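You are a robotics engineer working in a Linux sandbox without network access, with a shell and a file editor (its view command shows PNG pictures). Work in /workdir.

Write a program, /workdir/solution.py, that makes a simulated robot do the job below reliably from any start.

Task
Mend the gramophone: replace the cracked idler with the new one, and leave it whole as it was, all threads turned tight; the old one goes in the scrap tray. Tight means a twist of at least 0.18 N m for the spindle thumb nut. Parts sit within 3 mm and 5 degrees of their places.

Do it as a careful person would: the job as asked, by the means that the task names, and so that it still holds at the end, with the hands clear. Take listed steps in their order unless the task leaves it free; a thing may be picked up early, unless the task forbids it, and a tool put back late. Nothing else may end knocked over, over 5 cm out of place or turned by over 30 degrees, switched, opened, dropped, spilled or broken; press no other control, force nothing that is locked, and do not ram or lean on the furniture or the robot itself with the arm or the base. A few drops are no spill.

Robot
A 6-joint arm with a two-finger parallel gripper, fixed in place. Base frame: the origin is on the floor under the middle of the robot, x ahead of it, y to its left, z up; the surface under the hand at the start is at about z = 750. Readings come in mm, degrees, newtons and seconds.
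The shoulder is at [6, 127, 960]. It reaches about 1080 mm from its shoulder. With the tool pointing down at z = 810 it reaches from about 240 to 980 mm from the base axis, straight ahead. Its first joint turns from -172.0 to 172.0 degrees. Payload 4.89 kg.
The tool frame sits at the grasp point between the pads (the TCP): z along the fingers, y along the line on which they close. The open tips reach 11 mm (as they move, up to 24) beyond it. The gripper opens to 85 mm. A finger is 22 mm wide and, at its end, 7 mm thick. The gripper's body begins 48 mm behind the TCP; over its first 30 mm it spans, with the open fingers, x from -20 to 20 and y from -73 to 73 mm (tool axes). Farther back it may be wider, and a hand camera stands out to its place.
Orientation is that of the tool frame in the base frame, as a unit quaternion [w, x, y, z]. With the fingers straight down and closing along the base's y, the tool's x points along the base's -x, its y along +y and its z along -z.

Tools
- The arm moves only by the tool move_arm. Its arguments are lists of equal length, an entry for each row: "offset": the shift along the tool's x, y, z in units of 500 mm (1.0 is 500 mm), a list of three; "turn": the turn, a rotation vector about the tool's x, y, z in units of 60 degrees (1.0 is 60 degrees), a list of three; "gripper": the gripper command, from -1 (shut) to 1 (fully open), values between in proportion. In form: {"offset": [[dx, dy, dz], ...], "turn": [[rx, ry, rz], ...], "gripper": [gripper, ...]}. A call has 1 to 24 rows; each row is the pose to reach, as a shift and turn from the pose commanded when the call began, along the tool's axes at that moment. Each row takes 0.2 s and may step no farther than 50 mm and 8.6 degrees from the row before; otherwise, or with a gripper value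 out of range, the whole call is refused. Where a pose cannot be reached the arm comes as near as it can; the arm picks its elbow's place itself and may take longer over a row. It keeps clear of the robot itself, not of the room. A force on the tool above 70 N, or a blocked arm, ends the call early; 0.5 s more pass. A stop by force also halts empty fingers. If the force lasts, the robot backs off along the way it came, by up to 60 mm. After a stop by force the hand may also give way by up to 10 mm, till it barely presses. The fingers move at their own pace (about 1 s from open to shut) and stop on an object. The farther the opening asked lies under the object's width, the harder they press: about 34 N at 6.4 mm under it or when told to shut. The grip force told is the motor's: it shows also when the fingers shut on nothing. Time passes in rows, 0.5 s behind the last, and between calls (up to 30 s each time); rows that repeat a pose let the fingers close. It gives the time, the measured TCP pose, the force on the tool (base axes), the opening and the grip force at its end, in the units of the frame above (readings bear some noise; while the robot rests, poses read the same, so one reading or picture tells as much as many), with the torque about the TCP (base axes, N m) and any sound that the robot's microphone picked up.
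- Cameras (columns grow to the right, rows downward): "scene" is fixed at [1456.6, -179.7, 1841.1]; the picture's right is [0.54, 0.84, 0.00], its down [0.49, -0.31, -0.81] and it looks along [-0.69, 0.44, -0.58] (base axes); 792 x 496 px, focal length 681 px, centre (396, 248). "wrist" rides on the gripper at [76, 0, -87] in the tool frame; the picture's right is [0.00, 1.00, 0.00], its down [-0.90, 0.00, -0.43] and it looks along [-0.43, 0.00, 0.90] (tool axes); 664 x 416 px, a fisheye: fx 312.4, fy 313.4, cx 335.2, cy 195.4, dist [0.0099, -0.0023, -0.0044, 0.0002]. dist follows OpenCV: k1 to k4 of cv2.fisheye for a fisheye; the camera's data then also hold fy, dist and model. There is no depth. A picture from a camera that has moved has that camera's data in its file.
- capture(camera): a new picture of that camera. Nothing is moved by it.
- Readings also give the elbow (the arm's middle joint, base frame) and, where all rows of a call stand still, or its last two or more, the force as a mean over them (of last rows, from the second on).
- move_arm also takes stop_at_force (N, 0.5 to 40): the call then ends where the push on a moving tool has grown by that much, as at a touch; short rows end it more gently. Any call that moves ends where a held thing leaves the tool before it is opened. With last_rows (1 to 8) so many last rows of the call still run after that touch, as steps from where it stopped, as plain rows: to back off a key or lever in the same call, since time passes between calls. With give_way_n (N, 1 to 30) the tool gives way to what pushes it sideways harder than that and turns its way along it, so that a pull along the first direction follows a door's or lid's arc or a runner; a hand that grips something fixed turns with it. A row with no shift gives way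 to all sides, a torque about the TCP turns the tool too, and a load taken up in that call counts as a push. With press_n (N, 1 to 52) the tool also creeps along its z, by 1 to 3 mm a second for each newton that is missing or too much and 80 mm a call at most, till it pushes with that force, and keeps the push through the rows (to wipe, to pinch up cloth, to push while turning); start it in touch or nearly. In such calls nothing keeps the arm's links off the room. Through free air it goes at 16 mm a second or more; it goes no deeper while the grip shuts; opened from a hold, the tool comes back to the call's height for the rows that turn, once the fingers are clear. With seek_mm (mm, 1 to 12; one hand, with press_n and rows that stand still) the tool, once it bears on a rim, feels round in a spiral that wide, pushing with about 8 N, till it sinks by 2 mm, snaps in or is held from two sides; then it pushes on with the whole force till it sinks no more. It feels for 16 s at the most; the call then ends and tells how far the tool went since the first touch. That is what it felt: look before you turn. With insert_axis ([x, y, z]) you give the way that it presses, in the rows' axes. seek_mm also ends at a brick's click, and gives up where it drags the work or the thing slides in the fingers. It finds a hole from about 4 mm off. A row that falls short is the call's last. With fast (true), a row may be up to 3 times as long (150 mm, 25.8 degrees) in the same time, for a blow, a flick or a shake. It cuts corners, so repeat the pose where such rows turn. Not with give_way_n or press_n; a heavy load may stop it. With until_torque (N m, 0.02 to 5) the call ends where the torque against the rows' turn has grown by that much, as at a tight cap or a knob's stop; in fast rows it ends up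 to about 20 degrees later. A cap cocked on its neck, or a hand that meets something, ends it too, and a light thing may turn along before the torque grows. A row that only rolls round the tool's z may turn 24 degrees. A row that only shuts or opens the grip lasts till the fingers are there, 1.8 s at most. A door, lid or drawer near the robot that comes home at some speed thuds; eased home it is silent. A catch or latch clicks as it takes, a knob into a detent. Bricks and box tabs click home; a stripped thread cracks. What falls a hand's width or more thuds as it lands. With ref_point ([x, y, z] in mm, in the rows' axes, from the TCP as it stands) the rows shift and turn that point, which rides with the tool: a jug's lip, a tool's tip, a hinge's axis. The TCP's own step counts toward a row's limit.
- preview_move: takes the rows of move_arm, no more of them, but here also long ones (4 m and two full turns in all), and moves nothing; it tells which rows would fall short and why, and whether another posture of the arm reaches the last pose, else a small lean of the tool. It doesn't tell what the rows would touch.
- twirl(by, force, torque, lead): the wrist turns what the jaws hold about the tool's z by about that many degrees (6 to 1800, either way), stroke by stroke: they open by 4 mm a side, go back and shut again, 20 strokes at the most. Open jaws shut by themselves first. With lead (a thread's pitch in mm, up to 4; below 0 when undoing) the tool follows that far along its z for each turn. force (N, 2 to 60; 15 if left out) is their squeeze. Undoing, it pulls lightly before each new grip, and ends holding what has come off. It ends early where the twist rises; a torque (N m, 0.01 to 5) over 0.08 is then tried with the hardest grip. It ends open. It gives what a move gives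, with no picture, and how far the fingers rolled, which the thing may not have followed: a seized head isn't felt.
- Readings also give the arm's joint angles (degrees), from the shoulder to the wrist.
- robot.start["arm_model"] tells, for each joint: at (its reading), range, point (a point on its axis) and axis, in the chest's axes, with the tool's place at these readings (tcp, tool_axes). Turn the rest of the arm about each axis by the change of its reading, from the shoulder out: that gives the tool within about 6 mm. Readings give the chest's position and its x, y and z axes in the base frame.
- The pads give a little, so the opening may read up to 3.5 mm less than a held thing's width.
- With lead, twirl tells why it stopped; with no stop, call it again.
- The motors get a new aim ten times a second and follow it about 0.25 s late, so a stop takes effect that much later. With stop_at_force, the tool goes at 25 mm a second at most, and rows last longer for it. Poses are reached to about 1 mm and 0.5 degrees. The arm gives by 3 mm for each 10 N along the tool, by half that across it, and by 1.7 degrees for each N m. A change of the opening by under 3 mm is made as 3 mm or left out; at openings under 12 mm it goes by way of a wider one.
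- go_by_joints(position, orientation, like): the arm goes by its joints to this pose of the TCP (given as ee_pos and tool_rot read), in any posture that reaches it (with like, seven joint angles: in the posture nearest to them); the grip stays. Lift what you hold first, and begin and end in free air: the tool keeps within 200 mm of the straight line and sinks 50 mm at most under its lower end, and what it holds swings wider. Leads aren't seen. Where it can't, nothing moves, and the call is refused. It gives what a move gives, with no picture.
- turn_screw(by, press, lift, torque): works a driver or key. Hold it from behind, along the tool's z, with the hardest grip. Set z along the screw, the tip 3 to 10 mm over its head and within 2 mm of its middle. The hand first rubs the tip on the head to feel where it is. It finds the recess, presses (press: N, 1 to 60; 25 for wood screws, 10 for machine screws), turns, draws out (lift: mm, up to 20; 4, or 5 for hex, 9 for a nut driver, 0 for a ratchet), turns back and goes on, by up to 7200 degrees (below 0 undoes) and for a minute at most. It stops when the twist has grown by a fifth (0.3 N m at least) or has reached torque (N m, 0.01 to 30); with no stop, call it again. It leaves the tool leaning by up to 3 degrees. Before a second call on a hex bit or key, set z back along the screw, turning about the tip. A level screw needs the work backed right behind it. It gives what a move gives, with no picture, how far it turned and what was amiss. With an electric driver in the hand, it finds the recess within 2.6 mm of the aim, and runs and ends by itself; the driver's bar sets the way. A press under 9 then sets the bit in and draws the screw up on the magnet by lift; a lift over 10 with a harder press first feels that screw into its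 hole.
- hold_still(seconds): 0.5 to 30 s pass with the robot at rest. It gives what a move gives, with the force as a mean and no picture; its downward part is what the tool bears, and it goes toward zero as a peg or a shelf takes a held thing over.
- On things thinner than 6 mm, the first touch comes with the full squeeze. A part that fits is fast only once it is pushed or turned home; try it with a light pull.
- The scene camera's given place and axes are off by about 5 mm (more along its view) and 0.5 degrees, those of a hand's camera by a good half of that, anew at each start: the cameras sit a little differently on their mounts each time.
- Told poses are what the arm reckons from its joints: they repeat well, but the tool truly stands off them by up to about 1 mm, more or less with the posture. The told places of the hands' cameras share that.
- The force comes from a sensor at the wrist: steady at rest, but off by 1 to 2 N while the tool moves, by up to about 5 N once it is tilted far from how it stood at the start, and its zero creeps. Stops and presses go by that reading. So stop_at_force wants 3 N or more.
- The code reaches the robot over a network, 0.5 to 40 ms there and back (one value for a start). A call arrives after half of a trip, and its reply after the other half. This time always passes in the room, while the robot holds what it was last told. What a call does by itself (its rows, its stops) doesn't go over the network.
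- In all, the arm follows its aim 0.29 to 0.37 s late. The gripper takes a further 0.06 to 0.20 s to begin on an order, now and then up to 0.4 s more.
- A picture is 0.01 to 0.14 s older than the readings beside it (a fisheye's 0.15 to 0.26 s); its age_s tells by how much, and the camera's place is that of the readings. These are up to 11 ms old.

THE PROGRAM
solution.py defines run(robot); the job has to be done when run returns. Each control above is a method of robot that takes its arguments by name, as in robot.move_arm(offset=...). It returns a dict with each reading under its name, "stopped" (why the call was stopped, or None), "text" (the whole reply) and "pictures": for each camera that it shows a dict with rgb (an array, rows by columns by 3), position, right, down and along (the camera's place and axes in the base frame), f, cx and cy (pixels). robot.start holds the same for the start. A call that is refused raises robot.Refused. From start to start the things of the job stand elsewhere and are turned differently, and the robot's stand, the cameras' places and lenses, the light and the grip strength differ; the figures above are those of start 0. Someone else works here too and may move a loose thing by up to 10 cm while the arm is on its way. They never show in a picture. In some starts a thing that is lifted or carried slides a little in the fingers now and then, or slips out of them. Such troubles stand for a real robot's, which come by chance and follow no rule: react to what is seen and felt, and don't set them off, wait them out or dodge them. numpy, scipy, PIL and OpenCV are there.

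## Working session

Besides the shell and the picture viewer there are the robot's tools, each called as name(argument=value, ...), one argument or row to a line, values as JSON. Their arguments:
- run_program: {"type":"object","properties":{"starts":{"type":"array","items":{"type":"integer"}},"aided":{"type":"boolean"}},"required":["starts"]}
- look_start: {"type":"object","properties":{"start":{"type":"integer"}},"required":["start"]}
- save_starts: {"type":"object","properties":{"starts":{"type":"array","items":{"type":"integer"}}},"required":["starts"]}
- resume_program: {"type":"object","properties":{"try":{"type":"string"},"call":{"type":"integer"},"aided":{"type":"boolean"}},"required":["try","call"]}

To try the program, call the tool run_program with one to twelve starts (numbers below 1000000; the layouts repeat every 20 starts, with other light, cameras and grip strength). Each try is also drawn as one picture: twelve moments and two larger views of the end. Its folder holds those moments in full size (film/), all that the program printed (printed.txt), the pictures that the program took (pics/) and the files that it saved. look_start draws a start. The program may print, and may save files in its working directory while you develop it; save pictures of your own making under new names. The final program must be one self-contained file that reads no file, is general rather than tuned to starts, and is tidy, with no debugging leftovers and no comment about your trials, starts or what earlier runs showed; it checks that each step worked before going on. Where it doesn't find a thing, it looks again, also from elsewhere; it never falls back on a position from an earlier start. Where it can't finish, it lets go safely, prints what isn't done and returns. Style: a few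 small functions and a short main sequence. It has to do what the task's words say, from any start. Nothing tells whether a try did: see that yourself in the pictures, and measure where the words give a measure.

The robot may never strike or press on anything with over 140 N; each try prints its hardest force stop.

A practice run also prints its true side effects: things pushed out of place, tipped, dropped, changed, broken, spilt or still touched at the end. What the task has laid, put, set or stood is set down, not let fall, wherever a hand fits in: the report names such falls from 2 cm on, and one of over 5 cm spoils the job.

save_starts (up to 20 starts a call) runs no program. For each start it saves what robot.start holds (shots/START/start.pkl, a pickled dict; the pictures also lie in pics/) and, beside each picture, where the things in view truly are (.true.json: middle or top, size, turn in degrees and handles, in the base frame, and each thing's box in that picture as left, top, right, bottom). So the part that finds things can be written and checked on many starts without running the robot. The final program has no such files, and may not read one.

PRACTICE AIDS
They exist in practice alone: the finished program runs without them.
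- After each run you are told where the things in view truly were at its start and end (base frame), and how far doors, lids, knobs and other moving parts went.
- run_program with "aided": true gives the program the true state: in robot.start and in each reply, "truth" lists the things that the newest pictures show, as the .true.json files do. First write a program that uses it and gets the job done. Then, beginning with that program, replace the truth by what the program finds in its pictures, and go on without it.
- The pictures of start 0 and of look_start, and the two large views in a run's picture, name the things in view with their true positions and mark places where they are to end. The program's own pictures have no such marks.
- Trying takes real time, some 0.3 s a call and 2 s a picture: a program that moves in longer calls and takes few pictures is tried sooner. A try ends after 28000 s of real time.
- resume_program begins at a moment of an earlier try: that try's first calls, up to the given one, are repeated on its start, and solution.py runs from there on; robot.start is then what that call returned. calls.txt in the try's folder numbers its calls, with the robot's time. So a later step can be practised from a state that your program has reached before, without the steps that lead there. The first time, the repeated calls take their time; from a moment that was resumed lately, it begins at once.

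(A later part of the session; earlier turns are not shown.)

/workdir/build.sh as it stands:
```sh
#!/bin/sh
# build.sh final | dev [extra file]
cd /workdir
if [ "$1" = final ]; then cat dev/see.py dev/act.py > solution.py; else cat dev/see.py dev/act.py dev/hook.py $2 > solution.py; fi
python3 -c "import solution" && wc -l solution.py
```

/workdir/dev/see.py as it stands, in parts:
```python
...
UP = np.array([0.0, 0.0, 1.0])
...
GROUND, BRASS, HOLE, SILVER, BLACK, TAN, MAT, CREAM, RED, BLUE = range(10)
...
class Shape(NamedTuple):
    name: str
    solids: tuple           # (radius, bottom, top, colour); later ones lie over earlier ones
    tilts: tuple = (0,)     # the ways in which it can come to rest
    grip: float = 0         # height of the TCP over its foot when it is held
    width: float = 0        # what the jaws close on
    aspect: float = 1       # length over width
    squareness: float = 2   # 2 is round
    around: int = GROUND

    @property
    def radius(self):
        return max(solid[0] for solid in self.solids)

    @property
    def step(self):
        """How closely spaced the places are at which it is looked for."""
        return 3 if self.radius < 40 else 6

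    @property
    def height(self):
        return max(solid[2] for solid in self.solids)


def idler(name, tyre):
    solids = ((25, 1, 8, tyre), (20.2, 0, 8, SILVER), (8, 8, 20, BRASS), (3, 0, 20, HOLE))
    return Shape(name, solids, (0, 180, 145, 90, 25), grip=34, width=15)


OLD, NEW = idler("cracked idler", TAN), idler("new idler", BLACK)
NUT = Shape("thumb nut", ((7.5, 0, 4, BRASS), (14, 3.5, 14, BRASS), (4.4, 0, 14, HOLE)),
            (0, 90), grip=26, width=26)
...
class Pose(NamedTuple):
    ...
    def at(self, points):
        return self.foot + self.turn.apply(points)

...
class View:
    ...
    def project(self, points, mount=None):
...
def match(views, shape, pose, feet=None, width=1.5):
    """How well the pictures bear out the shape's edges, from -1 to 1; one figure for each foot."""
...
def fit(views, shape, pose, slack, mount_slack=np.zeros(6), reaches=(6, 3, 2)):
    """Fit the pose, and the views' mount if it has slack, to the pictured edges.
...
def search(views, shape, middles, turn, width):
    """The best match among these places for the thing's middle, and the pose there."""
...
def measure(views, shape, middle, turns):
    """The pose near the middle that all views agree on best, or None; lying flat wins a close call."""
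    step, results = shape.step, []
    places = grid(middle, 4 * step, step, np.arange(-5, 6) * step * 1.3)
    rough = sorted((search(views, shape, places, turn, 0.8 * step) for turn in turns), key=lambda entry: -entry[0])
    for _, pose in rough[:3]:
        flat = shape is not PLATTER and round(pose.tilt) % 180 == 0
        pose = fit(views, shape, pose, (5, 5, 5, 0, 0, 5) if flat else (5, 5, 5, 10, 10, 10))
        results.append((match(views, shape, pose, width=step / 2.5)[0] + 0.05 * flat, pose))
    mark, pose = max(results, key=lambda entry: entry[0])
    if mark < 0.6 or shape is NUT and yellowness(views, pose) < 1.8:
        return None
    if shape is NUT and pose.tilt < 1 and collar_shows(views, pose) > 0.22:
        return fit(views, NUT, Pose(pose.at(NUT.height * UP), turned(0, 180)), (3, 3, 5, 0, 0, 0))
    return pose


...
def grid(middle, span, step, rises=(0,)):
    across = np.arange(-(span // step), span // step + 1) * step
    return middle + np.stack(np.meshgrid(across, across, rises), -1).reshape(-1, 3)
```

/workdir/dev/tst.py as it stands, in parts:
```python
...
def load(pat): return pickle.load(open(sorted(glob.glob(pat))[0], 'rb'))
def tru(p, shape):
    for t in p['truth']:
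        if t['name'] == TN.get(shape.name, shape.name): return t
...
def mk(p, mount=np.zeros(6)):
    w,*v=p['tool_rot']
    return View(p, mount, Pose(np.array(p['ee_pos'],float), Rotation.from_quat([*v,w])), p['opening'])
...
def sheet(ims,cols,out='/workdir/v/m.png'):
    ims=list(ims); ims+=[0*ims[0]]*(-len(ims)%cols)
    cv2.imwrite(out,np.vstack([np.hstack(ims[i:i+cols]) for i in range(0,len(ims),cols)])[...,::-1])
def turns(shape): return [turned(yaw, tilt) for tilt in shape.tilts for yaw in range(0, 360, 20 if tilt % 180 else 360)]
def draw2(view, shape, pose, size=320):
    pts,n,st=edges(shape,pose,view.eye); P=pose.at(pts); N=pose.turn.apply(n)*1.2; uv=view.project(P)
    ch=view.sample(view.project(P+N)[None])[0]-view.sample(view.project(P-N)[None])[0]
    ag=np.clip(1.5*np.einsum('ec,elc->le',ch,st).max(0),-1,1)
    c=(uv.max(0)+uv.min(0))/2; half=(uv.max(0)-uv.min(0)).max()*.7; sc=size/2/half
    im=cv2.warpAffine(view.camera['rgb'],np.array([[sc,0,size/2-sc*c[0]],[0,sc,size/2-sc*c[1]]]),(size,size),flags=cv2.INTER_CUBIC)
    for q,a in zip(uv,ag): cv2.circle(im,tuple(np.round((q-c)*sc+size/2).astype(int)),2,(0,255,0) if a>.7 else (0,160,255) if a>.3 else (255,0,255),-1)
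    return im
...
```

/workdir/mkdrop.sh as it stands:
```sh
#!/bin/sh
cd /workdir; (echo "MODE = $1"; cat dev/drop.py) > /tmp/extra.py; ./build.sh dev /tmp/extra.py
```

```bash
cd /workdir && for s in 1 10 14; do echo == $s; grep -n -A40 "bring \['cracked" runs/029_start$s/log.txt | cut -c1-330 | head -50; done
```

```text
== 1
53:bring ['cracked idler', [0.0, 0.0, 4.0], 'scrap tray']
54-  measure 56 scrap tray [338.3, 509.9, 761.8] tilt 0.0 m 1.0 err [-1.7, -0.1, 0.8] true tilt 0
55-  fit1 59 gramophone moved [0.9, 0.9, 0.0] [0.0, 0.0, -0.0] m 0.47 err [0.2, 1.5, 0.0] true tilt 0
56-  measure 59 cracked idler [42.4, 564.0, 821.9] tilt 0.0 m 0.89 err [-0.6, 1.0, -0.1] true tilt 0
57-pick ['cracked idler']
58-reach_for ['cracked idler', [42.4, 564.0, 855.9], (np.float64(-7.2519292259332815), 0)]
59-  send 630.3 {'stop_at_force': 5} goal [42.4, 564.0, 855.9] at [41.6, 564.6, 856.2] op 35.1 F [-0.4, 0.1, 0.2] 
60-DROP ('cracked idler', 'scrap tray') 0.48 [162.4, -54.5, 76.2]
61-  measure 62 scrap tray [338.4, 510.1, 761.8] tilt 0.0 m 1.0 err [-1.6, 0.1, 0.8] true tilt 0
62-  measure 65 cracked idler NONE [178.0, 561.8, 839.5] {'name': 'cracked idler', 'centre': [181.0, 559.0, 844.0], 'size': [49.0, 49.0, 20.0], 'yaw': 32.0, 'tilt': 64, 'foot_top_z': [808.0, 879.0]}
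63-  measure 68 cracked idler NONE [180.0, 557.8, 839.5] {'name': 'cracked idler', 'centre': [181.0, 559.0, 844.0], 'size': [49.0, 49.0, 20.0], 'yaw': 32.0, 'tilt': 64, 'foot_top_z': [808.0, 879.0]}
64-  measure 72 cracked idler NONE [-15.7, 669.2, 842.0] None
65-  measure 76 cracked idler NONE [45.0, 515.8, 842.0] {'name': 'cracked idler', 'centre': [181.0, 559.0, 844.0], 'size': [49.0, 49.0, 20.0], 'yaw': 32.0, 'tilt': 64, 'foot_top_z': [808.0, 879.0]}
66-  measure 79 cracked idler NONE [294.6, 536.3, 804.8] {'name': 'cracked idler', 'centre': [181.0, 559.0, 844.0], 'size': [49.0, 49.0, 20.0], 'yaw': 32.0, 'tilt': 64, 'foot_top_z': [808.0, 879.0]}
67-  measure 82 cracked idler NONE [188.3, 555.2, 839.5] {'name': 'cracked idler', 'centre': [181.0, 559.0, 844.0], 'size': [49.0, 49.0, 20.0], 'yaw': 32.0, 'tilt': 64, 'foot_top_z': [808.0, 879.0]}
68-  measure 84 cracked idler NONE [170.3, 501.2, 842.0] {'name': 'cracked idler', 'centre': [181.0, 559.0, 844.0], 'size': [49.0, 49.0, 20.0], 'yaw': 32.0, 'tilt': 64, 'foot_top_z': [808.0, 879.0]}
69-  measure 86 cracked idler NONE [-3.7, 639.2, 842.0] {'name': 'cracked idler', 'centre': [181.0, 559.0, 844.0], 'size': [49.0, 49.0, 20.0], 'yaw': 32.0, 'tilt': 64, 'foot_top_z': [808.0, 879.0]}
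70-  measure 89 cracked idler NONE [48.5, 514.2, 842.0] {'name': 'cracked idler', 'centre': [181.0, 559.0, 844.0], 'size': [49.0, 49.0, 20.0], 'yaw': 32.0, 'tilt': 64, 'foot_top_z': [808.0, 879.0]}
71-TROUBLE in bring the cracked idler can't be found
72-  send 1206.6 {'stop_at_force': 5} goal [-137.5, 630.3, 1057.6] at [-137.4, 630.7, 1058.2] op 54.7 F [0.0, -0.7, -0.3] 
== 10
33:bring ['cracked idler', [0.0, 0.0, 4.0], 'scrap tray']
34-  measure 33 scrap tray [486.2, 439.1, 762.3] tilt 0.0 m 1.0 err [-0.8, -1.9, 1.3] true tilt 0
35-  fit1 36 gramophone moved [0.5, 0.3, 0.0] [0.0, 0.0, 0.1] m 0.48 err [0.1, 1.1, 0.0] true tilt 0
36-  measure 36 cracked idler [187.0, 407.6, 821.6] tilt 0.0 m 0.87 err [-0.0, -0.4, -0.4] true tilt 0
37-pick ['cracked idler']
38-reach_for ['cracked idler', [187.0, 407.6, 855.6], (np.float64(9.38052555971801), 0)]
39-  send 489.3 {'stop_at_force': 5} goal [187.0, 407.6, 855.6] at [187.2, 408.4, 856.1] op 35.3 F [-0.1, -0.8, 0.1] 
40-DROP ('cracked idler', 'scrap tray') 0.56 [182.1, -57.0, 75.6]
41-  measure 39 scrap tray [486.3, 439.2, 762.6] tilt 0.0 m 1.0 err [-0.7, -1.8, 1.6] true tilt 0
42-  measure 42 cracked idler [344.4, 424.2, 854.2] tilt 175.8 m 0.79 err [0.8, -0.1, -11.8] true tilt 0
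43-turn_up ['cracked idler']
44-reach_for ['cracked idler', [343.1, 433.6, 864.5], (np.float64(99.38052555971802), 45)]
45-  send 554.0 {'stop_at_force': 5} goal [343.1, 433.6, 864.5] at [343.1, 433.4, 864.8] op 69.9 F [0.2, -0.1, 2.5] 
46-  send 563.4 {} goal [499.6, 564.8, 825.0] at [499.1, 564.3, 823.5] op 32.3 F [-0.1, -0.8, 0.4] stopped in row 15: the held thing left the tool; the commanded pose is now the measured one
47-TROUBLE in turn_up the cracked idler slipped out of the fingers
48-  measure 45 scrap tray [485.8, 439.3, 762.9] tilt 0.0 m 1.0 err [-1.2, -1.7, 1.9] true tilt 0
49-  measure 48 cracked idler NONE [466.1, 564.3, 771.0] {'name': 'cracked idler', 'centre': [471.0, 564.0, 773.0], 'size': [49.0, 49.0, 20.0], 'yaw': -82.0, 'tilt': 145, 'foot_top_z': [751.0, 796.0]}
50-  measure 51 cracked idler NONE [467.0, 563.6, 783.5] {'name': 'cracked idler', 'centre': [471.0, 564.0, 773.0], 'size': [49.0, 49.0, 20.0], 'yaw': -82.0, 'tilt': 145, 'foot_top_z': [751.0, 796.0]}
51-  measure 53 cracked idler NONE [347.0, 548.6, 839.5] {'name': 'cracked idler', 'centre': [471.0, 564.0, 773.0], 'size': [49.0, 49.0, 20.0], 'yaw': -82.0, 'tilt': 145, 'foot_top_z': [751.0, 796.0]}
52-  measure 59 cracked idler NONE [473.0, 557.6, 783.5] {'name': 'cracked idler', 'centre': [471.0, 564.0, 773.0], 'size': [49.0, 49.0, 20.0], 'yaw': -82.0, 'tilt': 145, 'foot_top_z': [751.0, 796.0]}
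53-  measure 62 cracked idler NONE [188.3, 358.9, 842.0] {'name': 'cracked idler', 'centre': [471.0, 564.0, 773.0], 'size': [49.0, 49.0, 20.0], 'yaw': -82.0, 'tilt': 145, 'foot_top_z': [751.0, 796.0]}
54-  measure 64 cracked idler NONE [467.3, 559.9, 783.5] {'name': 'cracked idler', 'centre': [471.0, 564.0, 773.0], 'size': [49.0, 49.0, 20.0], 'yaw': -82.0, 'tilt': 145, 'foot_top_z': [751.0, 796.0]}
55-  measure 66 cracked idler NONE [362.3, 439.9, 842.0] {'name': 'cracked idler', 'centre': [471.0, 564.0, 773.0], 'size': [49.0, 49.0, 20.0], 'yaw': -82.0, 'tilt': 145, 'foot_top_z': [751.0, 796.0]}
56-  measure 70 cracked idler NONE [160.6, 336.7, 786.0] {'name': 'cracked idler', 'centre': [471.0, 564.0, 773.0], 'size': [49.0, 49.0, 20.0], 'yaw': -82.0, 'tilt': 145, 'foot_top_z': [751.0, 796.0]}
57-  measure 73 cracked idler NONE [464.0, 566.6, 780.6] {'name': 'cracked idler', 'centre': [471.0, 564.0, 773.0], 'size': [49.0, 49.0, 20.0], 'yaw': -82.0, 'tilt': 145, 'foot_top_z': [751.0, 796.0]}
58-TROUBLE in bring the cracked idler can't be found
59-  send 1133.6 {'stop_at_force': 5} goal [-4.6, 421.0, 1057.2] at [-4.7, 420.7, 1057.1] op 55.6 F [-0.1, -0.4, -0.5] 
== 14
33:bring ['cracked idler', [0.0, 0.0, 4.0], 'scrap tray']
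34-  measure 33 scrap tray [499.1, 490.4, 762.2] tilt 0.0 m 0.99 err [-0.9, -2.6, 1.2] true tilt 0
35-  fit1 36 gramophone moved [0.2, 0.8, 0.0] [0.0, 0.0, 0.0] m 0.46 err [0.3, 0.1, 0.0] true tilt 0
36-  measure 36 cracked idler [200.2, 459.8, 821.3] tilt 0.0 m 0.83 err [0.2, -1.2, -0.7] true tilt 0
37-pick ['cracked idler']
38-reach_for ['cracked idler', [200.2, 459.8, 855.3], (np.float64(9.24672549618704), 0)]
39-  send 457.4 {'stop_at_force': 5} goal [200.2, 459.8, 855.3] at [199.7, 460.1, 855.3] op 35.1 F [0.3, -0.2, 0.6] 
40-DROP ('cracked idler', 'scrap tray') 0.68 [207.3, -56.9, 46.2]
41-  measure 39 scrap tray [500.3, 490.5, 761.9] tilt 0.0 m 0.96 err [-0.7, -2.5, 0.9] true tilt 0
42-  measure 42 cracked idler NONE [418.4, 485.6, 783.5] {'name': 'cracked idler', 'centre': [431.0, 488.0, 781.0], 'size': [49.0, 49.0, 20.0], 'yaw': -163.0, 'tilt': 121, 'foot_top_z': [754.0, 809.0]}
43-  measure 45 cracked idler NONE [363.1, 596.9, 839.5] {'name': 'cracked idler', 'centre': [431.0, 488.0, 781.0], 'size': [49.0, 49.0, 20.0], 'yaw': -163.0, 'tilt': 121, 'foot_top_z': [754.0, 809.0]}
44-  measure 48 cracked idler NONE [417.3, 488.6, 783.5] {'name': 'cracked idler', 'centre': [431.0, 488.0, 781.0], 'size': [49.0, 49.0, 20.0], 'yaw': -163.0, 'tilt': 121, 'foot_top_z': [754.0, 809.0]}
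45-  measure 52 cracked idler NONE [-0.5, 530.1, 826.4] None
46-  measure 55 cracked idler NONE [456.1, 461.9, 804.9] {'name': 'cracked idler', 'centre': [431.0, 488.0, 781.0], 'size': [49.0, 49.0, 20.0], 'yaw': -163.0, 'tilt': 121, 'foot_top_z': [754.0, 809.0]}
47-  measure 58 cracked idler NONE [375.3, 488.6, 842.0] {'name': 'cracked idler', 'centre': [431.0, 488.0, 781.0], 'size': [49.0, 49.0, 20.0], 'yaw': -163.0, 'tilt': 121, 'foot_top_z': [754.0, 809.0]}
48-  measure 60 cracked idler NONE [426.3, 461.6, 786.0] {'name': 'cracked idler', 'centre': [431.0, 488.0, 781.0], 'size': [49.0, 49.0, 20.0], 'yaw': -163.0, 'tilt': 121, 'foot_top_z': [754.0, 809.0]}
49-  measure 62 cracked idler NONE [369.3, 437.6, 842.0] {'name': 'cracked idler', 'centre': [431.0, 488.0, 781.0], 'size': [49.0, 49.0, 20.0], 'yaw': -163.0, 'tilt': 121, 'foot_top_z': [754.0, 809.0]}
50-  measure 65 cracked idler NONE [318.5, 425.2, 842.0] {'name': 'cracked idler', 'centre': [431.0, 488.0, 781.0], 'size': [49.0, 49.0, 20.0], 'yaw': -163.0, 'tilt': 121, 'foot_top_z': [754.0, 809.0]}
51-  measure 69 cracked idler NONE [444.1, 500.9, 804.9] {'name': 'cracked idler', 'centre': [431.0, 488.0, 781.0], 'size': [49.0, 49.0, 20.0], 'yaw': -163.0, 'tilt': 121, 'foot_top_z': [754.0, 809.0]}
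52-  measure 72 cracked idler NONE [435.3, 467.6, 786.0] {'name': 'cracked idler', 'centre': [431.0, 488.0, 781.0], 'size': [49.0, 49.0, 20.0], 'yaw': -163.0, 'tilt': 121, 'foot_top_z': [754.0, 809.0]}
53-TROUBLE in bring the cracked idler can't be found
54-  send 1067.7 {'stop_at_force': 5} goal [8.4, 473.3, 1058.0] at [8.5, 473.6, 1057.8] op 54.9 F [0.6, -0.7, 0.2] 
```

View /workdir/runs/029_start10/film.png

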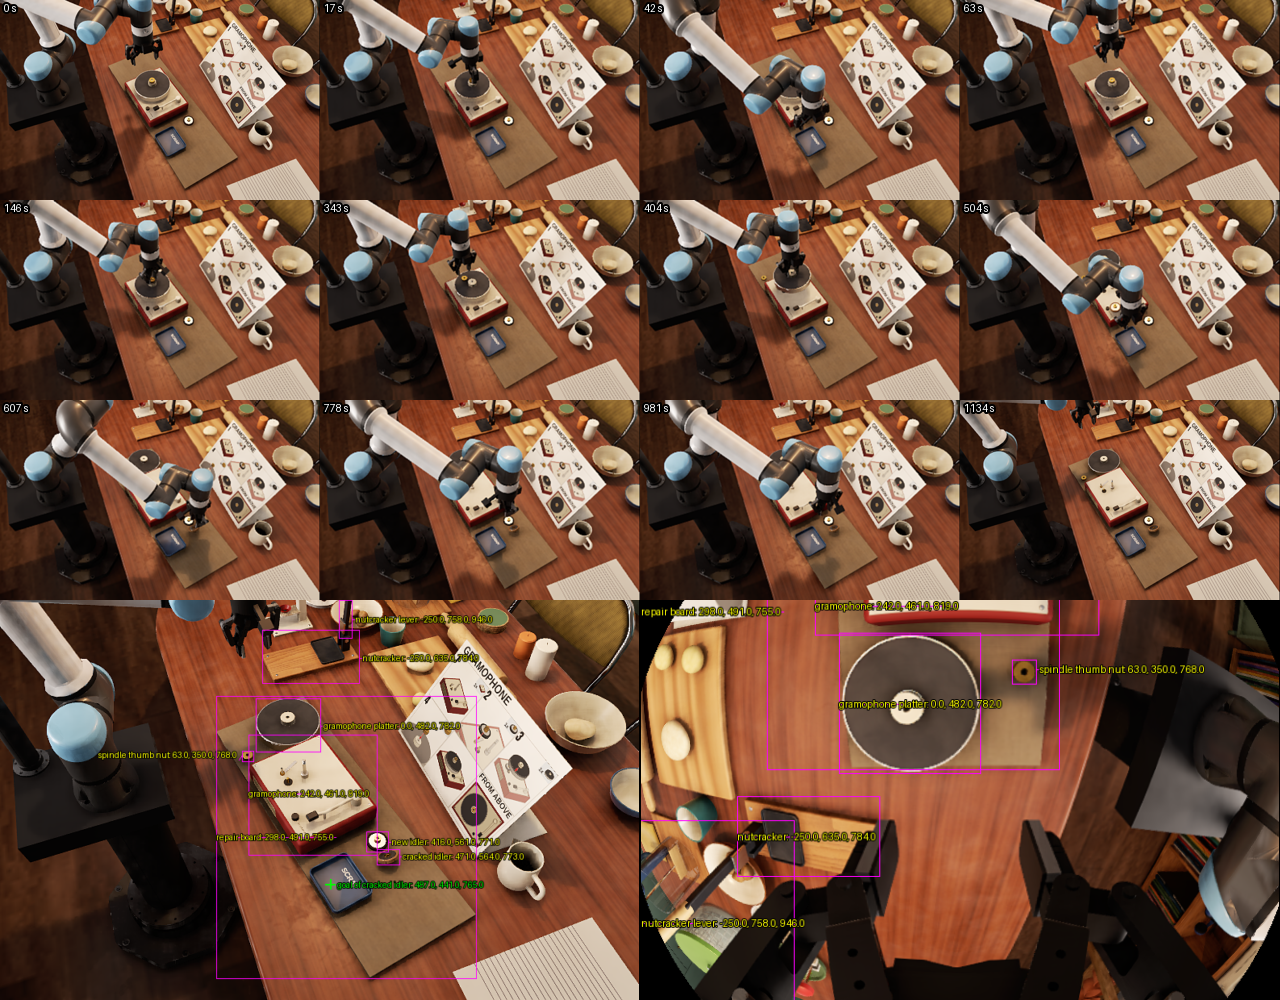

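```bash
cd /workdir && cat dev/tst.py; cat summ.py
```

```text
import sys, glob, pickle, time
exec(open('/workdir/dev/see.py').read())
np.set_printoptions(precision=1, suppress=True, linewidth=170)
TN={'thumb nut':'spindle thumb nut','platter':'gramophone platter'}
def load(pat): return pickle.load(open(sorted(glob.glob(pat))[0], 'rb'))
def tru(p, shape):
    for t in p['truth']:
        if t['name'] == TN.get(shape.name, shape.name): return t
def tfoot(p, shape):
    t=tru(p,shape)
    if shape is DECK: return np.array([*t['centre'][:2],817.])
    return np.array(t['centre'])-[0,0,21 if shape is PLATTER else shape.height/2]
def mk(p, mount=np.zeros(6)):
    w,*v=p['tool_rot']
    return View(p, mount, Pose(np.array(p['ee_pos'],float), Rotation.from_quat([*v,w])), p['opening'])
def draw(view, shape, pose, half=None, sc=None, size=320):
    pts,n,st=edges(shape,pose,view.eye); uv=view.project(pose.at(pts)); sh=view.shows(pose.at(pts),uv)
    c=(uv.max(0)+uv.min(0))/2; half=(uv.max(0)-uv.min(0)).max()*.65; sc=size/2/half
    A=np.array([[sc,0,size/2-sc*c[0]],[0,sc,size/2-sc*c[1]]])
    im=cv2.warpAffine(view.camera['rgb'],A,(size,size),flags=cv2.INTER_CUBIC)
    for q,s in zip(uv,sh): cv2.circle(im,tuple(np.round((q-c)*sc+size/2).astype(int)),1,(0,255,0) if s else (255,0,255),-1)
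    return im
def sheet(ims,cols,out='/workdir/v/m.png'):
    ims=list(ims); ims+=[0*ims[0]]*(-len(ims)%cols)
    cv2.imwrite(out,np.vstack([np.hstack(ims[i:i+cols]) for i in range(0,len(ims),cols)])[...,::-1])
def turns(shape): return [turned(yaw, tilt) for tilt in shape.tilts for yaw in range(0, 360, 20 if tilt % 180 else 360)]
def draw2(view, shape, pose, size=320):
    pts,n,st=edges(shape,pose,view.eye); P=pose.at(pts); N=pose.turn.apply(n)*1.2; uv=view.project(P)
    ch=view.sample(view.project(P+N)[None])[0]-view.sample(view.project(P-N)[None])[0]
    ag=np.clip(1.5*np.einsum('ec,elc->le',ch,st).max(0),-1,1)
    c=(uv.max(0)+uv.min(0))/2; half=(uv.max(0)-uv.min(0)).max()*.7; sc=size/2/half
    im=cv2.warpAffine(view.camera['rgb'],np.array([[sc,0,size/2-sc*c[0]],[0,sc,size/2-sc*c[1]]]),(size,size),flags=cv2.INTER_CUBIC)
    for q,a in zip(uv,ag): cv2.circle(im,tuple(np.round((q-c)*sc+size/2).astype(int)),2,(0,255,0) if a>.7 else (0,160,255) if a>.3 else (255,0,255),-1)
    return im
def best(views, shape, middle):
    step, results = shape.step, []
    places = grid(middle, 4 * step, step, np.arange(-5, 6) * step * 1.3)
    rough = sorted((search(views, shape, places, turn, 0.8 * step) for turn in turns(shape)), key=lambda entry: -entry[0])
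    for r, pose in rough[:3]:
        tipping = 0 if shape.aspect > 1 or shape is not PLATTER and pose.tilt % 180 < 1 else 10
        pose = fit(views, shape, pose, (5, 5, 5, tipping, tipping, tipping or 5))
        results.append((match(views, shape, pose, width=step / 2.5)[0], pose, r))
    return max(results, key=lambda entry: entry[0])
import sys,re,glob,numpy as np
for d in sorted(sum((glob.glob(a) for a in sys.argv[1:]),[])):
    L=open(d+'/log.txt').read().splitlines(); ev=[]; ms=[]; seek=[]; after=False
    for l in L:
        if 'NONE' in l: ev.append(l.strip()[8:].split('{')[0])
        if 'TROUBLE' in l and 'purpose' not in l and 'in reach_for' not in l or l.startswith(('DROP','turn_up','ease_off')): ev.append(l.strip()[:130]); after=True
        m=re.search(r'measure \d+ (.*?) \[.* tilt ([\d.]+) m ([\d.]+)(?: err (\[.*?\]))?',l)
        if m:
            ms.append(float(m[3]))
            if 'tray' not in m[1] and (after or m[4] and np.abs(eval(m[4])).max()>2.4) or float(m[3])<.72 or float(m[2])>3: ev.append(l.strip()[8:150]); after=False
        if 'press_n' in l: seek.append((re.search(r'(\w+) inhand',l) or [0,'?'])[1])
        m=re.search(r'(\w+) inhand (\[.*?\]) (\d+)',l)
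        if m and 'press_n' not in l and (np.abs(eval(m[2])).max()>3 or int(m[3])>2): ev.append('slid '+m[0])
    print(d,'minmatch',min(ms,default=0),'seek',seek); [print('    ',e) for e in ev[:int(__import__('os').environ.get('N',30))]]
```

```bash
cd /workdir && cat > /tmp/a.py <<'E'
exec(open('/workdir/dev/tst.py').read())
ims=[]
for s,ns in ((10,(41,42,47,48)),(1,(64,65,67,68)),(14,(41,42,47,48))):
    for n in ns:
        p=load(f'/workdir/runs/029_start{s}/{n:03d}.pkl'); v=mk(p,p['mount']); t=tru(p,OLD)
        c=v.project(np.array(t['centre'],float)); half=80; sc=320/2/half
        ims.append(cv2.warpAffine(p['rgb'],np.array([[sc,0,160-sc*c[0]],[0,sc,160-sc*c[1]]]),(320,320),flags=cv2.INTER_CUBIC))
sheet(ims,4)
E
python3 /tmp/a.py
```

```text
(no output)
```

View /workdir/v/m.png

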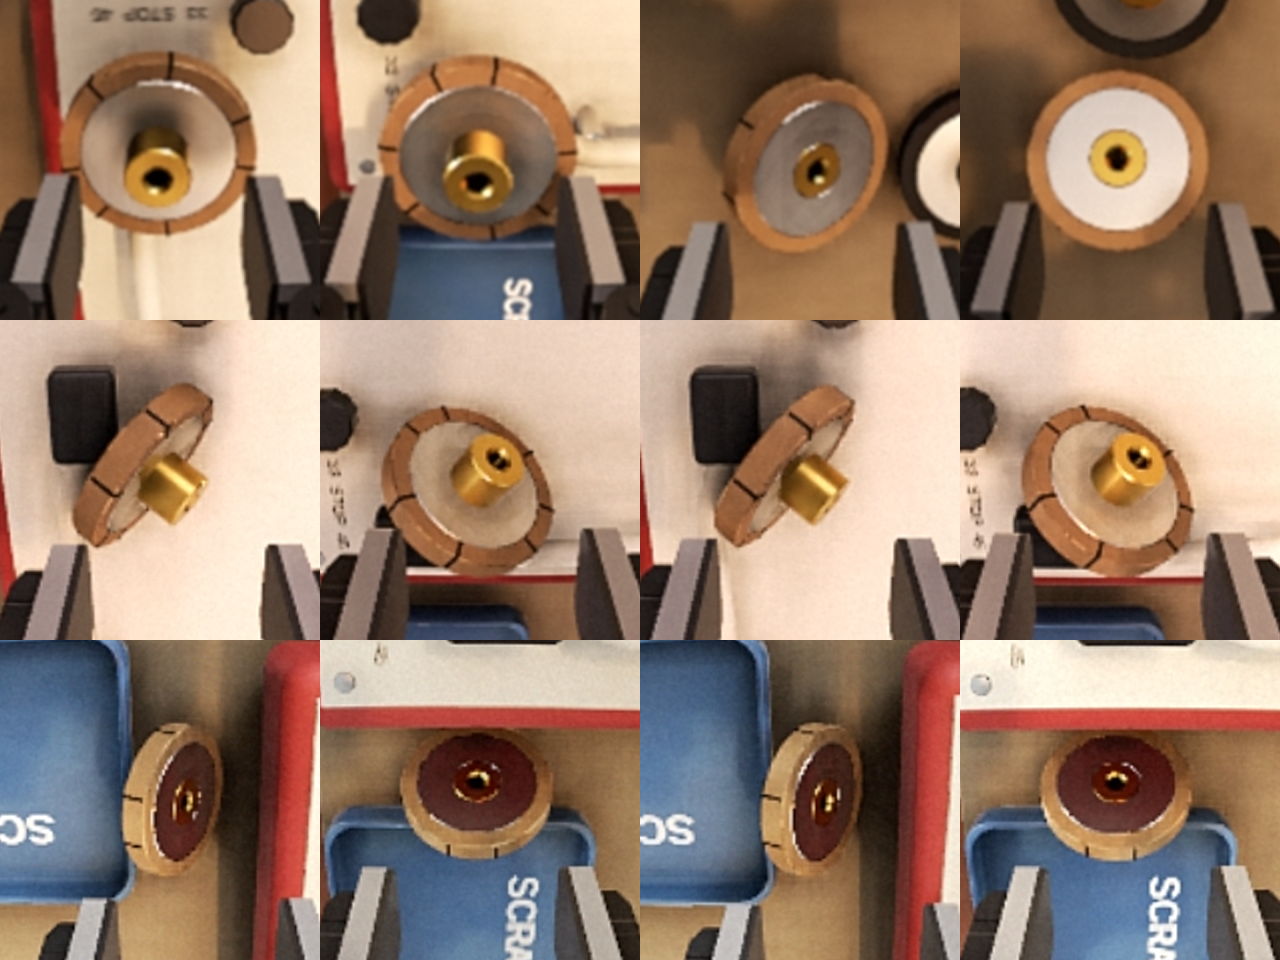

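```bash
cd /workdir && cat > /tmp/b.py <<'E'
exec(open('/workdir/dev/tst.py').read())
import re
from multiprocessing import Pool
def idl(name, tyre, tilts):
    solids = ((25, 1, 8, tyre), (20.2, 0, 8, SILVER), (8, 0, 8, BRASS), (8, 8, 20, BRASS), (3, 0, 20, HOLE))
    return Shape(name, solids, tilts, grip=34, width=15)
O2=idl('cracked idler',TAN,(0,180,145,90,25,60,120))
def best2(views, shape, middle, rises):
    step, results = shape.step, []
    places = grid(middle, 4 * step, step, rises * step * 1.3)
    rough = sorted((search(views, shape, places, turn, 0.8 * step) for turn in turns(shape)), key=lambda entry: -entry[0])
    for r, pose in rough[:3]:
        flat = round(pose.tilt) % 180 == 0
        pose = fit(views, shape, pose, (5, 5, 5, 0, 0, 5) if flat else (5, 5, 5, 10, 10, 10))
        results.append((match(views, shape, pose, width=step / 2.5)[0]+.05*flat, pose, r))
    return max(results, key=lambda entry: entry[0])
cases=[]
for s in (1,10,14):
    for l in open(f'/workdir/runs/029_start{s}/log.txt'):
        m=re.search(r'measure (\d+) cracked idler (NONE )?(\[.*?\])',l)
        if m: cases.append((s,int(m[1]),np.array(eval(m[3]))+(0 if m[2] else 10*UP)))
def one(c):
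    s,n,mid=c
    ps=[load(f'/workdir/runs/029_start{s}/{k:03d}.pkl') for k in (n-1,n)]; vs=[mk(p,p['mount']) for p in ps]; t=tru(ps[1],OLD)
    out=f"{s} {n} d={np.array(t['centre'])-mid if t else None} tilt {t and t['tilt']}"
    ims=[]
    for sh,ri in ((OLD,np.arange(-5,6)),(O2,np.arange(-5,9))):
        m,pose,r=best2(vs,sh,mid,ri); out+=f" | m {m:.2f} r {r:.2f} tilt {pose.tilt:.0f} err {pose.at(10*UP)-t['centre'] if t else ''}"
    return out,[draw2(v,O2,pose,240) for v in vs]
with Pool(8) as P: R=P.map(one,cases)
for o,_ in R: print(o)
sheet(sum((i for (o,i) in R if float(o.split('| m')[2][:5])>.45),[]),6)
E
nproc; time python3 /tmp/b.py
```

```text
2
1 53 d=[ 0.6 -0.9  0.4] tilt 0 | m 0.94 r 0.95 tilt 0 err [-0.6  0.8 -0.4] | m 0.92 r 0.95 tilt 0 err [-0.5  0.9 -0.4]
1 59 d=[ 0.6 -1.   0.1] tilt 0 | m 0.94 r 0.95 tilt 0 err [-0.6  1.  -0.2] | m 0.92 r 0.94 tilt 0 err [-0.6  1.1 -0.2]
1 65 d=[ 3.  -2.8  4.5] tilt 64 | m 0.33 r 0.39 tilt 148 err [-0.9 -0.5 -1.9] | m 0.73 r 0.48 tilt 62 err [-0.2 -0.3 -1. ]
1 68 d=[1.  1.2 4.5] tilt 64 | m 0.44 r 0.38 tilt 48 err [-2.   1.   0.7] | m 0.74 r 0.52 tilt 63 err [-0.8  0.1 -0.1]
1 72 d=None tilt None | m 0.16 r 0.19 tilt 97 err  | m 0.16 r 0.28 tilt 53 err 
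1 76 d=[136.   43.2   2. ] tilt 64 | m 0.17 r 0.20 tilt 144 err [-124.8  -30.3   17.7] | m 0.18 r 0.22 tilt 90 err [-126.2  -53.9    8.8]
1 79 d=[-113.6   22.7   39.2] tilt 64 | m 0.15 r 0.18 tilt 94 err [114.8 -12.  -58.1] | m 0.23 r 0.20 tilt 88 err [127.7 -11.3 -10.1]
1 82 d=[-7.3  3.8  4.5] tilt 64 | m 0.52 r 0.39 tilt 55 err [-1.2  0.9  0.6] | m 0.75 r 0.69 tilt 64 err [-0.4  0.3 -0.3]
1 84 d=[10.7 57.8  2. ] tilt 64 | m 0.18 r 0.26 tilt 149 err [ -9.2 -45.3  16.5] | m 0.17 r 0.27 tilt 91 err [-22.9 -60.  -10.6]
1 86 d=[184.7 -80.2   2. ] tilt 64 | m 0.15 r 0.21 tilt 91 err [-195.1   91.2   17.9] | m 0.16 r 0.22 tilt 86 err [-186.5   94.9   -6.2]
1 89 d=[132.5  44.8   2. ] tilt 64 | m 0.17 r 0.19 tilt 162 err [-120.2  -32.2   17.3] | m 0.13 r 0.20 tilt 92 err [-123.4  -47.7  -17.2]
10 30 d=[0.1 0.5 0.3] tilt 0 | m 0.93 r 0.96 tilt 0 err [-0.1 -0.5 -0.4] | m 0.91 r 0.96 tilt 0 err [-0.1 -0.5 -0.3]
10 36 d=[0.  0.4 0.4] tilt 0 | m 0.92 r 0.94 tilt 0 err [-0.  -0.4 -0.4] | m 0.91 r 0.93 tilt 0 err [-0.  -0.3 -0.4]
10 42 d=[-0.4  0.8 -8.2] tilt 0 | m 0.99 r 0.94 tilt 0 err [ 0.6 -0.6  0.4] | m 0.97 r 0.94 tilt 0 err [ 0.6 -0.6  0.5]
10 48 d=[ 4.9 -0.3  2. ] tilt 145 | m 0.55 r 0.65 tilt 144 err [1.  0.6 0.6] | m 0.63 r 0.72 tilt 144 err [0.7 0.4 0.9]
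10 51 d=[  4.    0.4 -10.5] tilt 145 | m 0.51 r 0.62 tilt 144 err [0.7 0.4 0.8] | m 0.60 r 0.67 tilt 143 err [0.7 0.2 1.1]
10 53 d=[124.   15.4 -66.5] tilt 145 | m 0.20 r 0.25 tilt 25 err [-131.   -10.5   61.7] | m 0.19 r 0.30 tilt 93 err [-119.5  -17.7   96.5]
10 59 d=[ -2.    6.4 -10.5] tilt 145 | m 0.53 r 0.61 tilt 144 err [ 1.1  0.4 -0.4] | m 0.60 r 0.65 tilt 144 err [ 1.1  0.3 -0.8]
10 62 d=[282.7 205.1 -69. ] tilt 145 | m 0.19 r 0.24 tilt 86 err [-269.9 -214.1   94.7] | m 0.28 r 0.33 tilt 65 err [-277.7 -217.5   73.3]
10 64 d=[  3.7   4.1 -10.5] tilt 145 | m 0.54 r 0.63 tilt 145 err [ 1.3  0.2 -1. ] | m 0.61 r 0.68 tilt 145 err [ 1.3  0.1 -0.9]
10 66 d=[108.7 124.1 -69. ] tilt 145 | m 0.16 r 0.29 tilt 95 err [ -99.4 -122.8   49.1] | m 0.18 r 0.31 tilt 95 err [ -99.4 -126.6   50.3]
10 70 d=[310.4 227.3 -13. ] tilt 145 | m 0.29 r 0.36 tilt 93 err [-296.8 -220.2   24.7] | m 0.28 r 0.29 tilt 93 err [-310.3 -220.7   21.4]
10 73 d=[ 7.  -2.6 -7.6] tilt 145 | m 0.53 r 0.62 tilt 145 err [0.8 0.4 0.2] | m 0.62 r 0.66 tilt 144 err [0.8 0.4 0.2]
14 30 d=[-0.2  1.3  0.9] tilt 0 | m 0.90 r 0.92 tilt 0 err [ 0.2 -1.3 -1. ] | m 0.89 r 0.92 tilt 0 err [ 0.2 -1.2 -0.9]
14 36 d=[-0.2  1.2  0.7] tilt 0 | m 0.88 r 0.91 tilt 0 err [ 0.2 -1.3 -0.8] | m 0.87 r 0.90 tilt 0 err [ 0.2 -1.2 -0.8]
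14 42 d=[12.6  2.4 -2.5] tilt 121 | m 0.40 r 0.38 tilt 132 err [-0.  -1.7 -2.7] | m 0.54 r 0.55 tilt 120 err [ 0.7 -1.  -0.9]
14 45 d=[  67.9 -108.9  -58.5] tilt 121 | m 0.21 r 0.24 tilt 28 err [-55.5 107.6  72.3] | m 0.21 r 0.29 tilt 23 err [-55.9 107.6  77.8]
14 48 d=[13.7 -0.6 -2.5] tilt 121 | m 0.30 r 0.39 tilt 142 err [-0.  -1.7 -3.7] | m 0.45 r 0.50 tilt 60 err [-8.8 -3.   5.2]
14 52 d=None tilt None | m 0.14 r 0.24 tilt 23 err  | m 0.18 r 0.23 tilt 93 err 
14 55 d=[-25.1  26.1 -23.9] tilt 121 | m 0.12 r 0.17 tilt 27 err [ 11.4 -32.4  44.6] | m 0.16 r 0.24 tilt 29 err [ 11.4 -32.3  47.1]
14 58 d=[ 55.7  -0.6 -61. ] tilt 121 | m 0.21 r 0.24 tilt 140 err [-63.2  -9.2  82.2] | m 0.22 r 0.31 tilt 87 err [-45.5  -7.5  91.1]
14 60 d=[ 4.7 26.4 -5. ] tilt 121 | m 0.25 r 0.34 tilt 90 err [  4.8 -12.8   3.8] | m 0.28 r 0.34 tilt 90 err [  5.1 -12.8   4. ]
14 62 d=[ 61.7  50.4 -61. ] tilt 121 | m 0.24 r 0.28 tilt 89 err [-54.5 -54.2  57.2] | m 0.22 r 0.24 tilt 91 err [-57.9 -57.   84.5]
14 65 d=[112.5  62.8 -61. ] tilt 121 | m 0.18 r 0.21 tilt 89 err [-99.7 -67.8  46.2] | m 0.16 r 0.21 tilt 59 err [-103.2  -49.6   85.8]
14 69 d=[-13.1 -12.9 -23.9] tilt 121 | m 0.27 r 0.30 tilt 92 err [ 1.   2.7 10.9] | m 0.24 r 0.31 tilt 91 err [0.3 6.4 7.4]
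14 72 d=[-4.3 20.4 -5. ] tilt 121 | m 0.26 r 0.32 tilt 92 err [ 1.2 -9.  13.9] | m 0.27 r 0.36 tilt 92 err [ 1.4 -8.6 13.4]
real	5m5.637s
user	9m3.656s
sys	0m44.729s
```

View /workdir/v/m.png

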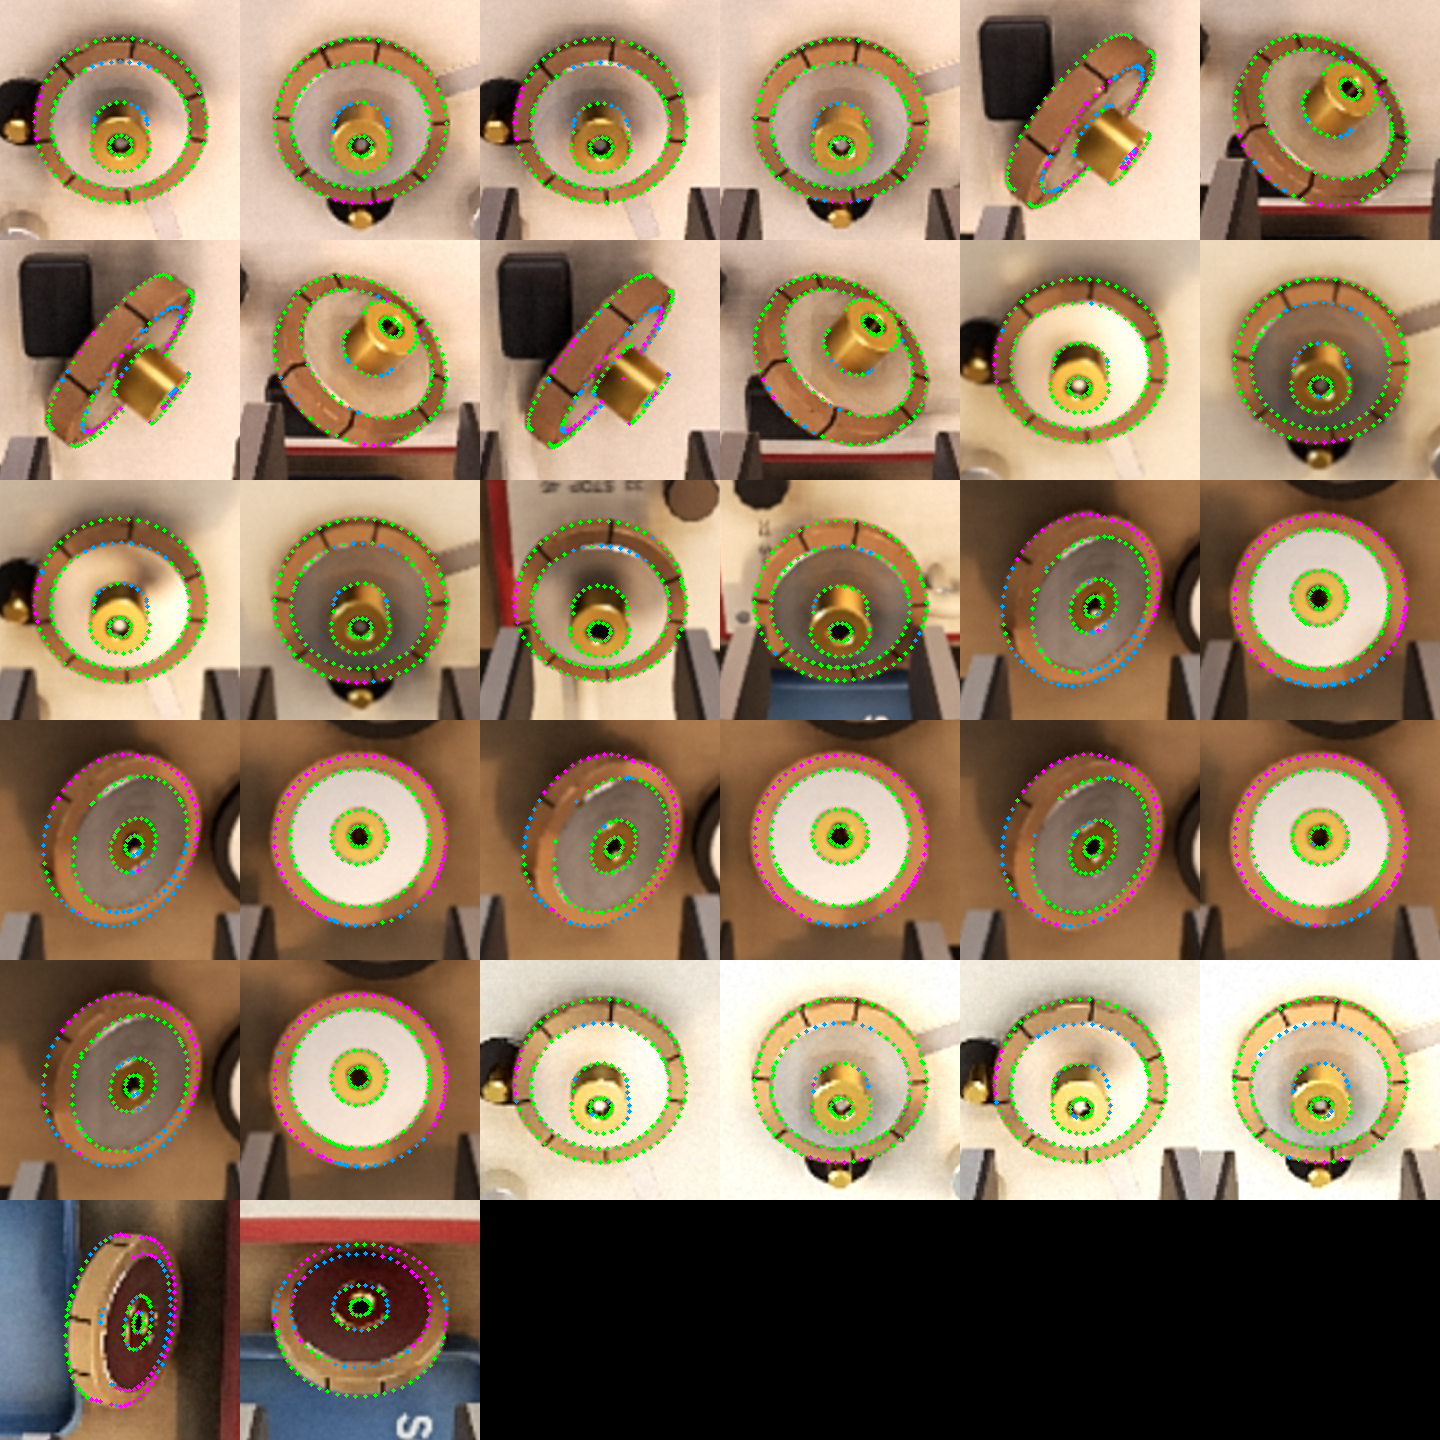

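```bash
cd /workdir && python3 - <<'E'
s=open('dev/see.py').read()
s=s.replace("""    around: int = GROUND

""","""    around: int = GROUND
    likeness: float = 0.6   # how well the pictures have to match it

""")
s=s.replace("""    solids = ((25, 1, 8, tyre), (20.2, 0, 8, SILVER), (8, 8, 20, BRASS), (3, 0, 20, HOLE))
    return Shape(name, solids, (0, 180, 145, 90, 25), grip=34, width=15)""","""    solids = ((25, 1, 8, tyre), (20.2, 0, 8, SILVER), (8, 0, 8, BRASS), (8, 8, 20, BRASS), (3, 0, 20, HOLE))
    return Shape(name, solids, (0, 180, 145, 90, 25, 60, 120), grip=34, width=15, likeness=0.5)""")
s=s.replace("np.arange(-5, 6) * step * 1.3)","np.arange(-5, 9) * step * 1.3)")
s=s.replace("if mark < 0.6 or shape is NUT","if mark < shape.likeness or shape is NUT")
open('dev/see.py','w').write(s)
E
git diff --stat 2>/dev/null; grep -n "likeness\|arange(-5" dev/see.py; ./mkdrop.sh "{'kind':'carry',('thumb nut',None):1,('platter',None):.6,('cracked idler','scrap tray'):1,('new idler','gramophone'):1,('platter','gramophone'):.8,('thumb nut','gramophone'):1}"
```

```text
35:    likeness: float = 0.6   # how well the pictures have to match it
53:    return Shape(name, solids, (0, 180, 145, 90, 25, 60, 120), grip=34, width=15, likeness=0.5)
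258:    places = grid(middle, 4 * step, step, np.arange(-5, 9) * step * 1.3)
265:    if mark < shape.likeness or shape is NUT and yellowness(views, pose) < 1.8:
895 solution.py
```

run_program(
  starts=[1,10,14],
  aided=true,
)

```text
start 1: the program ran to its end; ended at 991 s after 359 calls; force stops 7, the hardest at 96 N; side effects: none; picture: runs/030_start1/film.png
truly, at the start (base frame, mm): gramophone middle [111.0, 599.0, 819.0], turned -7.0 degrees; new idler middle [306.0, 645.0, 771.0], turned -7.0 degrees; gramophone platter middle [81.0, 603.0, 843.0], turned -7.0 degrees; spindle thumb nut middle [81.0, 603.0, 872.0], turned -7.0 degrees; scrap top [340.0, 510.0, 765.0], turned -7.0 degrees; scrap tray middle [340.0, 510.0, 770.0], turned -7.0 degrees
truly, at the end (base frame, mm): gramophone middle [170.0, 628.0, 826.0], turned -25.0 degrees; new idler middle [399.0, 657.0, 773.0], turned 163.0 degrees; gramophone platter middle [-115.0, 689.0, 782.0], turned 173.0 degrees; cracked idler middle [336.0, 505.0, 775.0], turned 176.0 degrees; scrap top [338.0, 505.0, 765.0], turned -6.0 degrees; scrap tray middle [338.0, 505.0, 770.0], turned -6.0 degrees; repair board middle [173.0, 611.0, 755.0], turned -7.0 degrees; gramophone leaflet middle [277.0, 929.0, 883.0], turned -1.0 degrees; bean jug middle [571.0, 870.0, 792.0], turned 0.0 degrees; masa ball middle [1.0, 901.0, 783.0]
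truly, parts that move: nutcracker lever turns from -95 (shut) to 0 (open) degrees: -95 at the start, -95 to -95 on the way, -95 at the end; cherry stoner plunger slides from 0 (shut) to 34 (open) mm: -0 at the start, -0 to -0 on the way, -0 at the end
Starting the step again: dropped on purpose.
Starting the step again: dropped on purpose.
Starting the step again: dropped on purpose.
Starting the step again: dropped on purpose.
Starting the step again: the new idler slipped out of the fingers.
Starting the step again: the hand didn't get to [322. 638. 839.].
Starting the step again: the hand didn't get to [322. 638. 821.].
Starting the step again: the hand didn't get to [322. 638. 821.].
Starting the step again: the hand didn't get to [322. 638. 821.].
Starting the step again: the hand didn't get to [322. 638. 821.].
Starting the step again: the hand didn't get to [322. 638. 821.].
Starting the step again: the hand didn't get to [322. 638. 821.].
Starting the step again: the hand didn't get to [322. 638. 821.].
Starting the step again: the hand didn't get to [322. 638. 821.].
Starting the step again: the hand didn't get to [322. 638. 821.].
Starting the step again: the hand didn't get to [322. 638. 821.].
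Starting the step again: the hand didn't get to [322. 638. 821.].
Stopped: the new idler can't be got to its place. Not done: fit new idler, put back platter, screw nut tight

start 10: the program ran to its end; ended at 1181 s after 447 calls; force stops 1, the hardest at 70 N; side effects: none; picture: runs/030_start10/film.png
truly, at the start (base frame, mm): gramophone middle [242.0, 461.0, 819.0], turned 9.0 degrees; new idler middle [416.0, 561.0, 771.0], turned 9.0 degrees; gramophone platter middle [212.0, 457.0, 843.0], turned 9.0 degrees; spindle thumb nut middle [212.0, 457.0, 872.0], turned 9.0 degrees; scrap top [487.0, 441.0, 765.0], turned 9.0 degrees; repair board middle [298.0, 491.0, 755.0], turned 9.0 degrees; scrap tray middle [487.0, 441.0, 770.0], turned 9.0 degrees
truly, at the end (base frame, mm): gramophone middle [244.0, 462.0, 819.0], turned 9.0 degrees; gramophone platter middle [215.0, 457.0, 843.0], turned 11.0 degrees; spindle thumb nut middle [215.0, 457.0, 872.0], turned 79.0 degrees; cracked idler middle [486.0, 440.0, 775.0], turned 9.0 degrees; scrap top [487.0, 441.0, 765.0], turned 9.0 degrees; repair board middle [298.0, 491.0, 755.0], turned 9.0 degrees; scrap tray middle [487.0, 441.0, 770.0], turned 9.0 degrees; gramophone leaflet middle [320.0, 855.0, 883.0], turned 0.0 degrees
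truly, parts that move: nutcracker lever turns from -95 (shut) to 0 (open) degrees: -95 at the start, -95 to -95 on the way, -95 at the end
Starting the step again: the thumb nut slipped out of the fingers.
Starting the step again: the platter slipped out of the fingers.
Starting the step again: dropped on purpose.
Starting the step again: dropped on purpose.
Starting the step again: dropped on purpose.
The gramophone is mended.

start 14: the program ran to its end; ended at 1096 s after 369 calls; force stops 0; side effects: none; picture: runs/030_start14/film.png
truly, at the start (base frame, mm): gramophone middle [255.0, 514.0, 819.0], turned 9.0 degrees; new idler middle [430.0, 613.0, 771.0], turned 9.0 degrees; gramophone platter middle [226.0, 509.0, 843.0], turned 9.0 degrees; spindle thumb nut middle [226.0, 509.0, 872.0], turned 9.0 degrees; scrap top [500.0, 493.0, 765.0], turned 9.0 degrees; scrap tray middle [500.0, 493.0, 770.0], turned 9.0 degrees
truly, at the end (base frame, mm): gramophone middle [255.0, 514.0, 819.0], turned 9.0 degrees; gramophone platter middle [225.0, 509.0, 843.0], turned -157.0 degrees; spindle thumb nut middle [225.0, 509.0, 872.0], turned 34.0 degrees; cracked idler middle [499.0, 491.0, 775.0], turned 9.0 degrees; scrap top [500.0, 493.0, 765.0], turned 9.0 degrees; repair board middle [311.0, 543.0, 755.0], turned 9.0 degrees; scrap tray middle [500.0, 493.0, 770.0], turned 9.0 degrees; gramophone leaflet middle [378.0, 871.0, 883.0], turned -1.0 degrees; masa ball middle [101.0, 851.0, 783.0]
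truly, parts that move: nutcracker lever turns from -95 (shut) to 0 (open) degrees: -95 at the start, -95 to -95 on the way, -95 at the end; cherry stoner plunger slides from 0 (shut) to 34 (open) mm: -0 at the start, -0 to -0 on the way, -0 at the end
Starting the step again: dropped on purpose.
Starting the step again: dropped on purpose.
Starting the step again: the new idler slipped out of the fingers.
Starting the step again: dropped on purpose.
Starting the step again: dropped on purpose.
The gramophone is mended.
```

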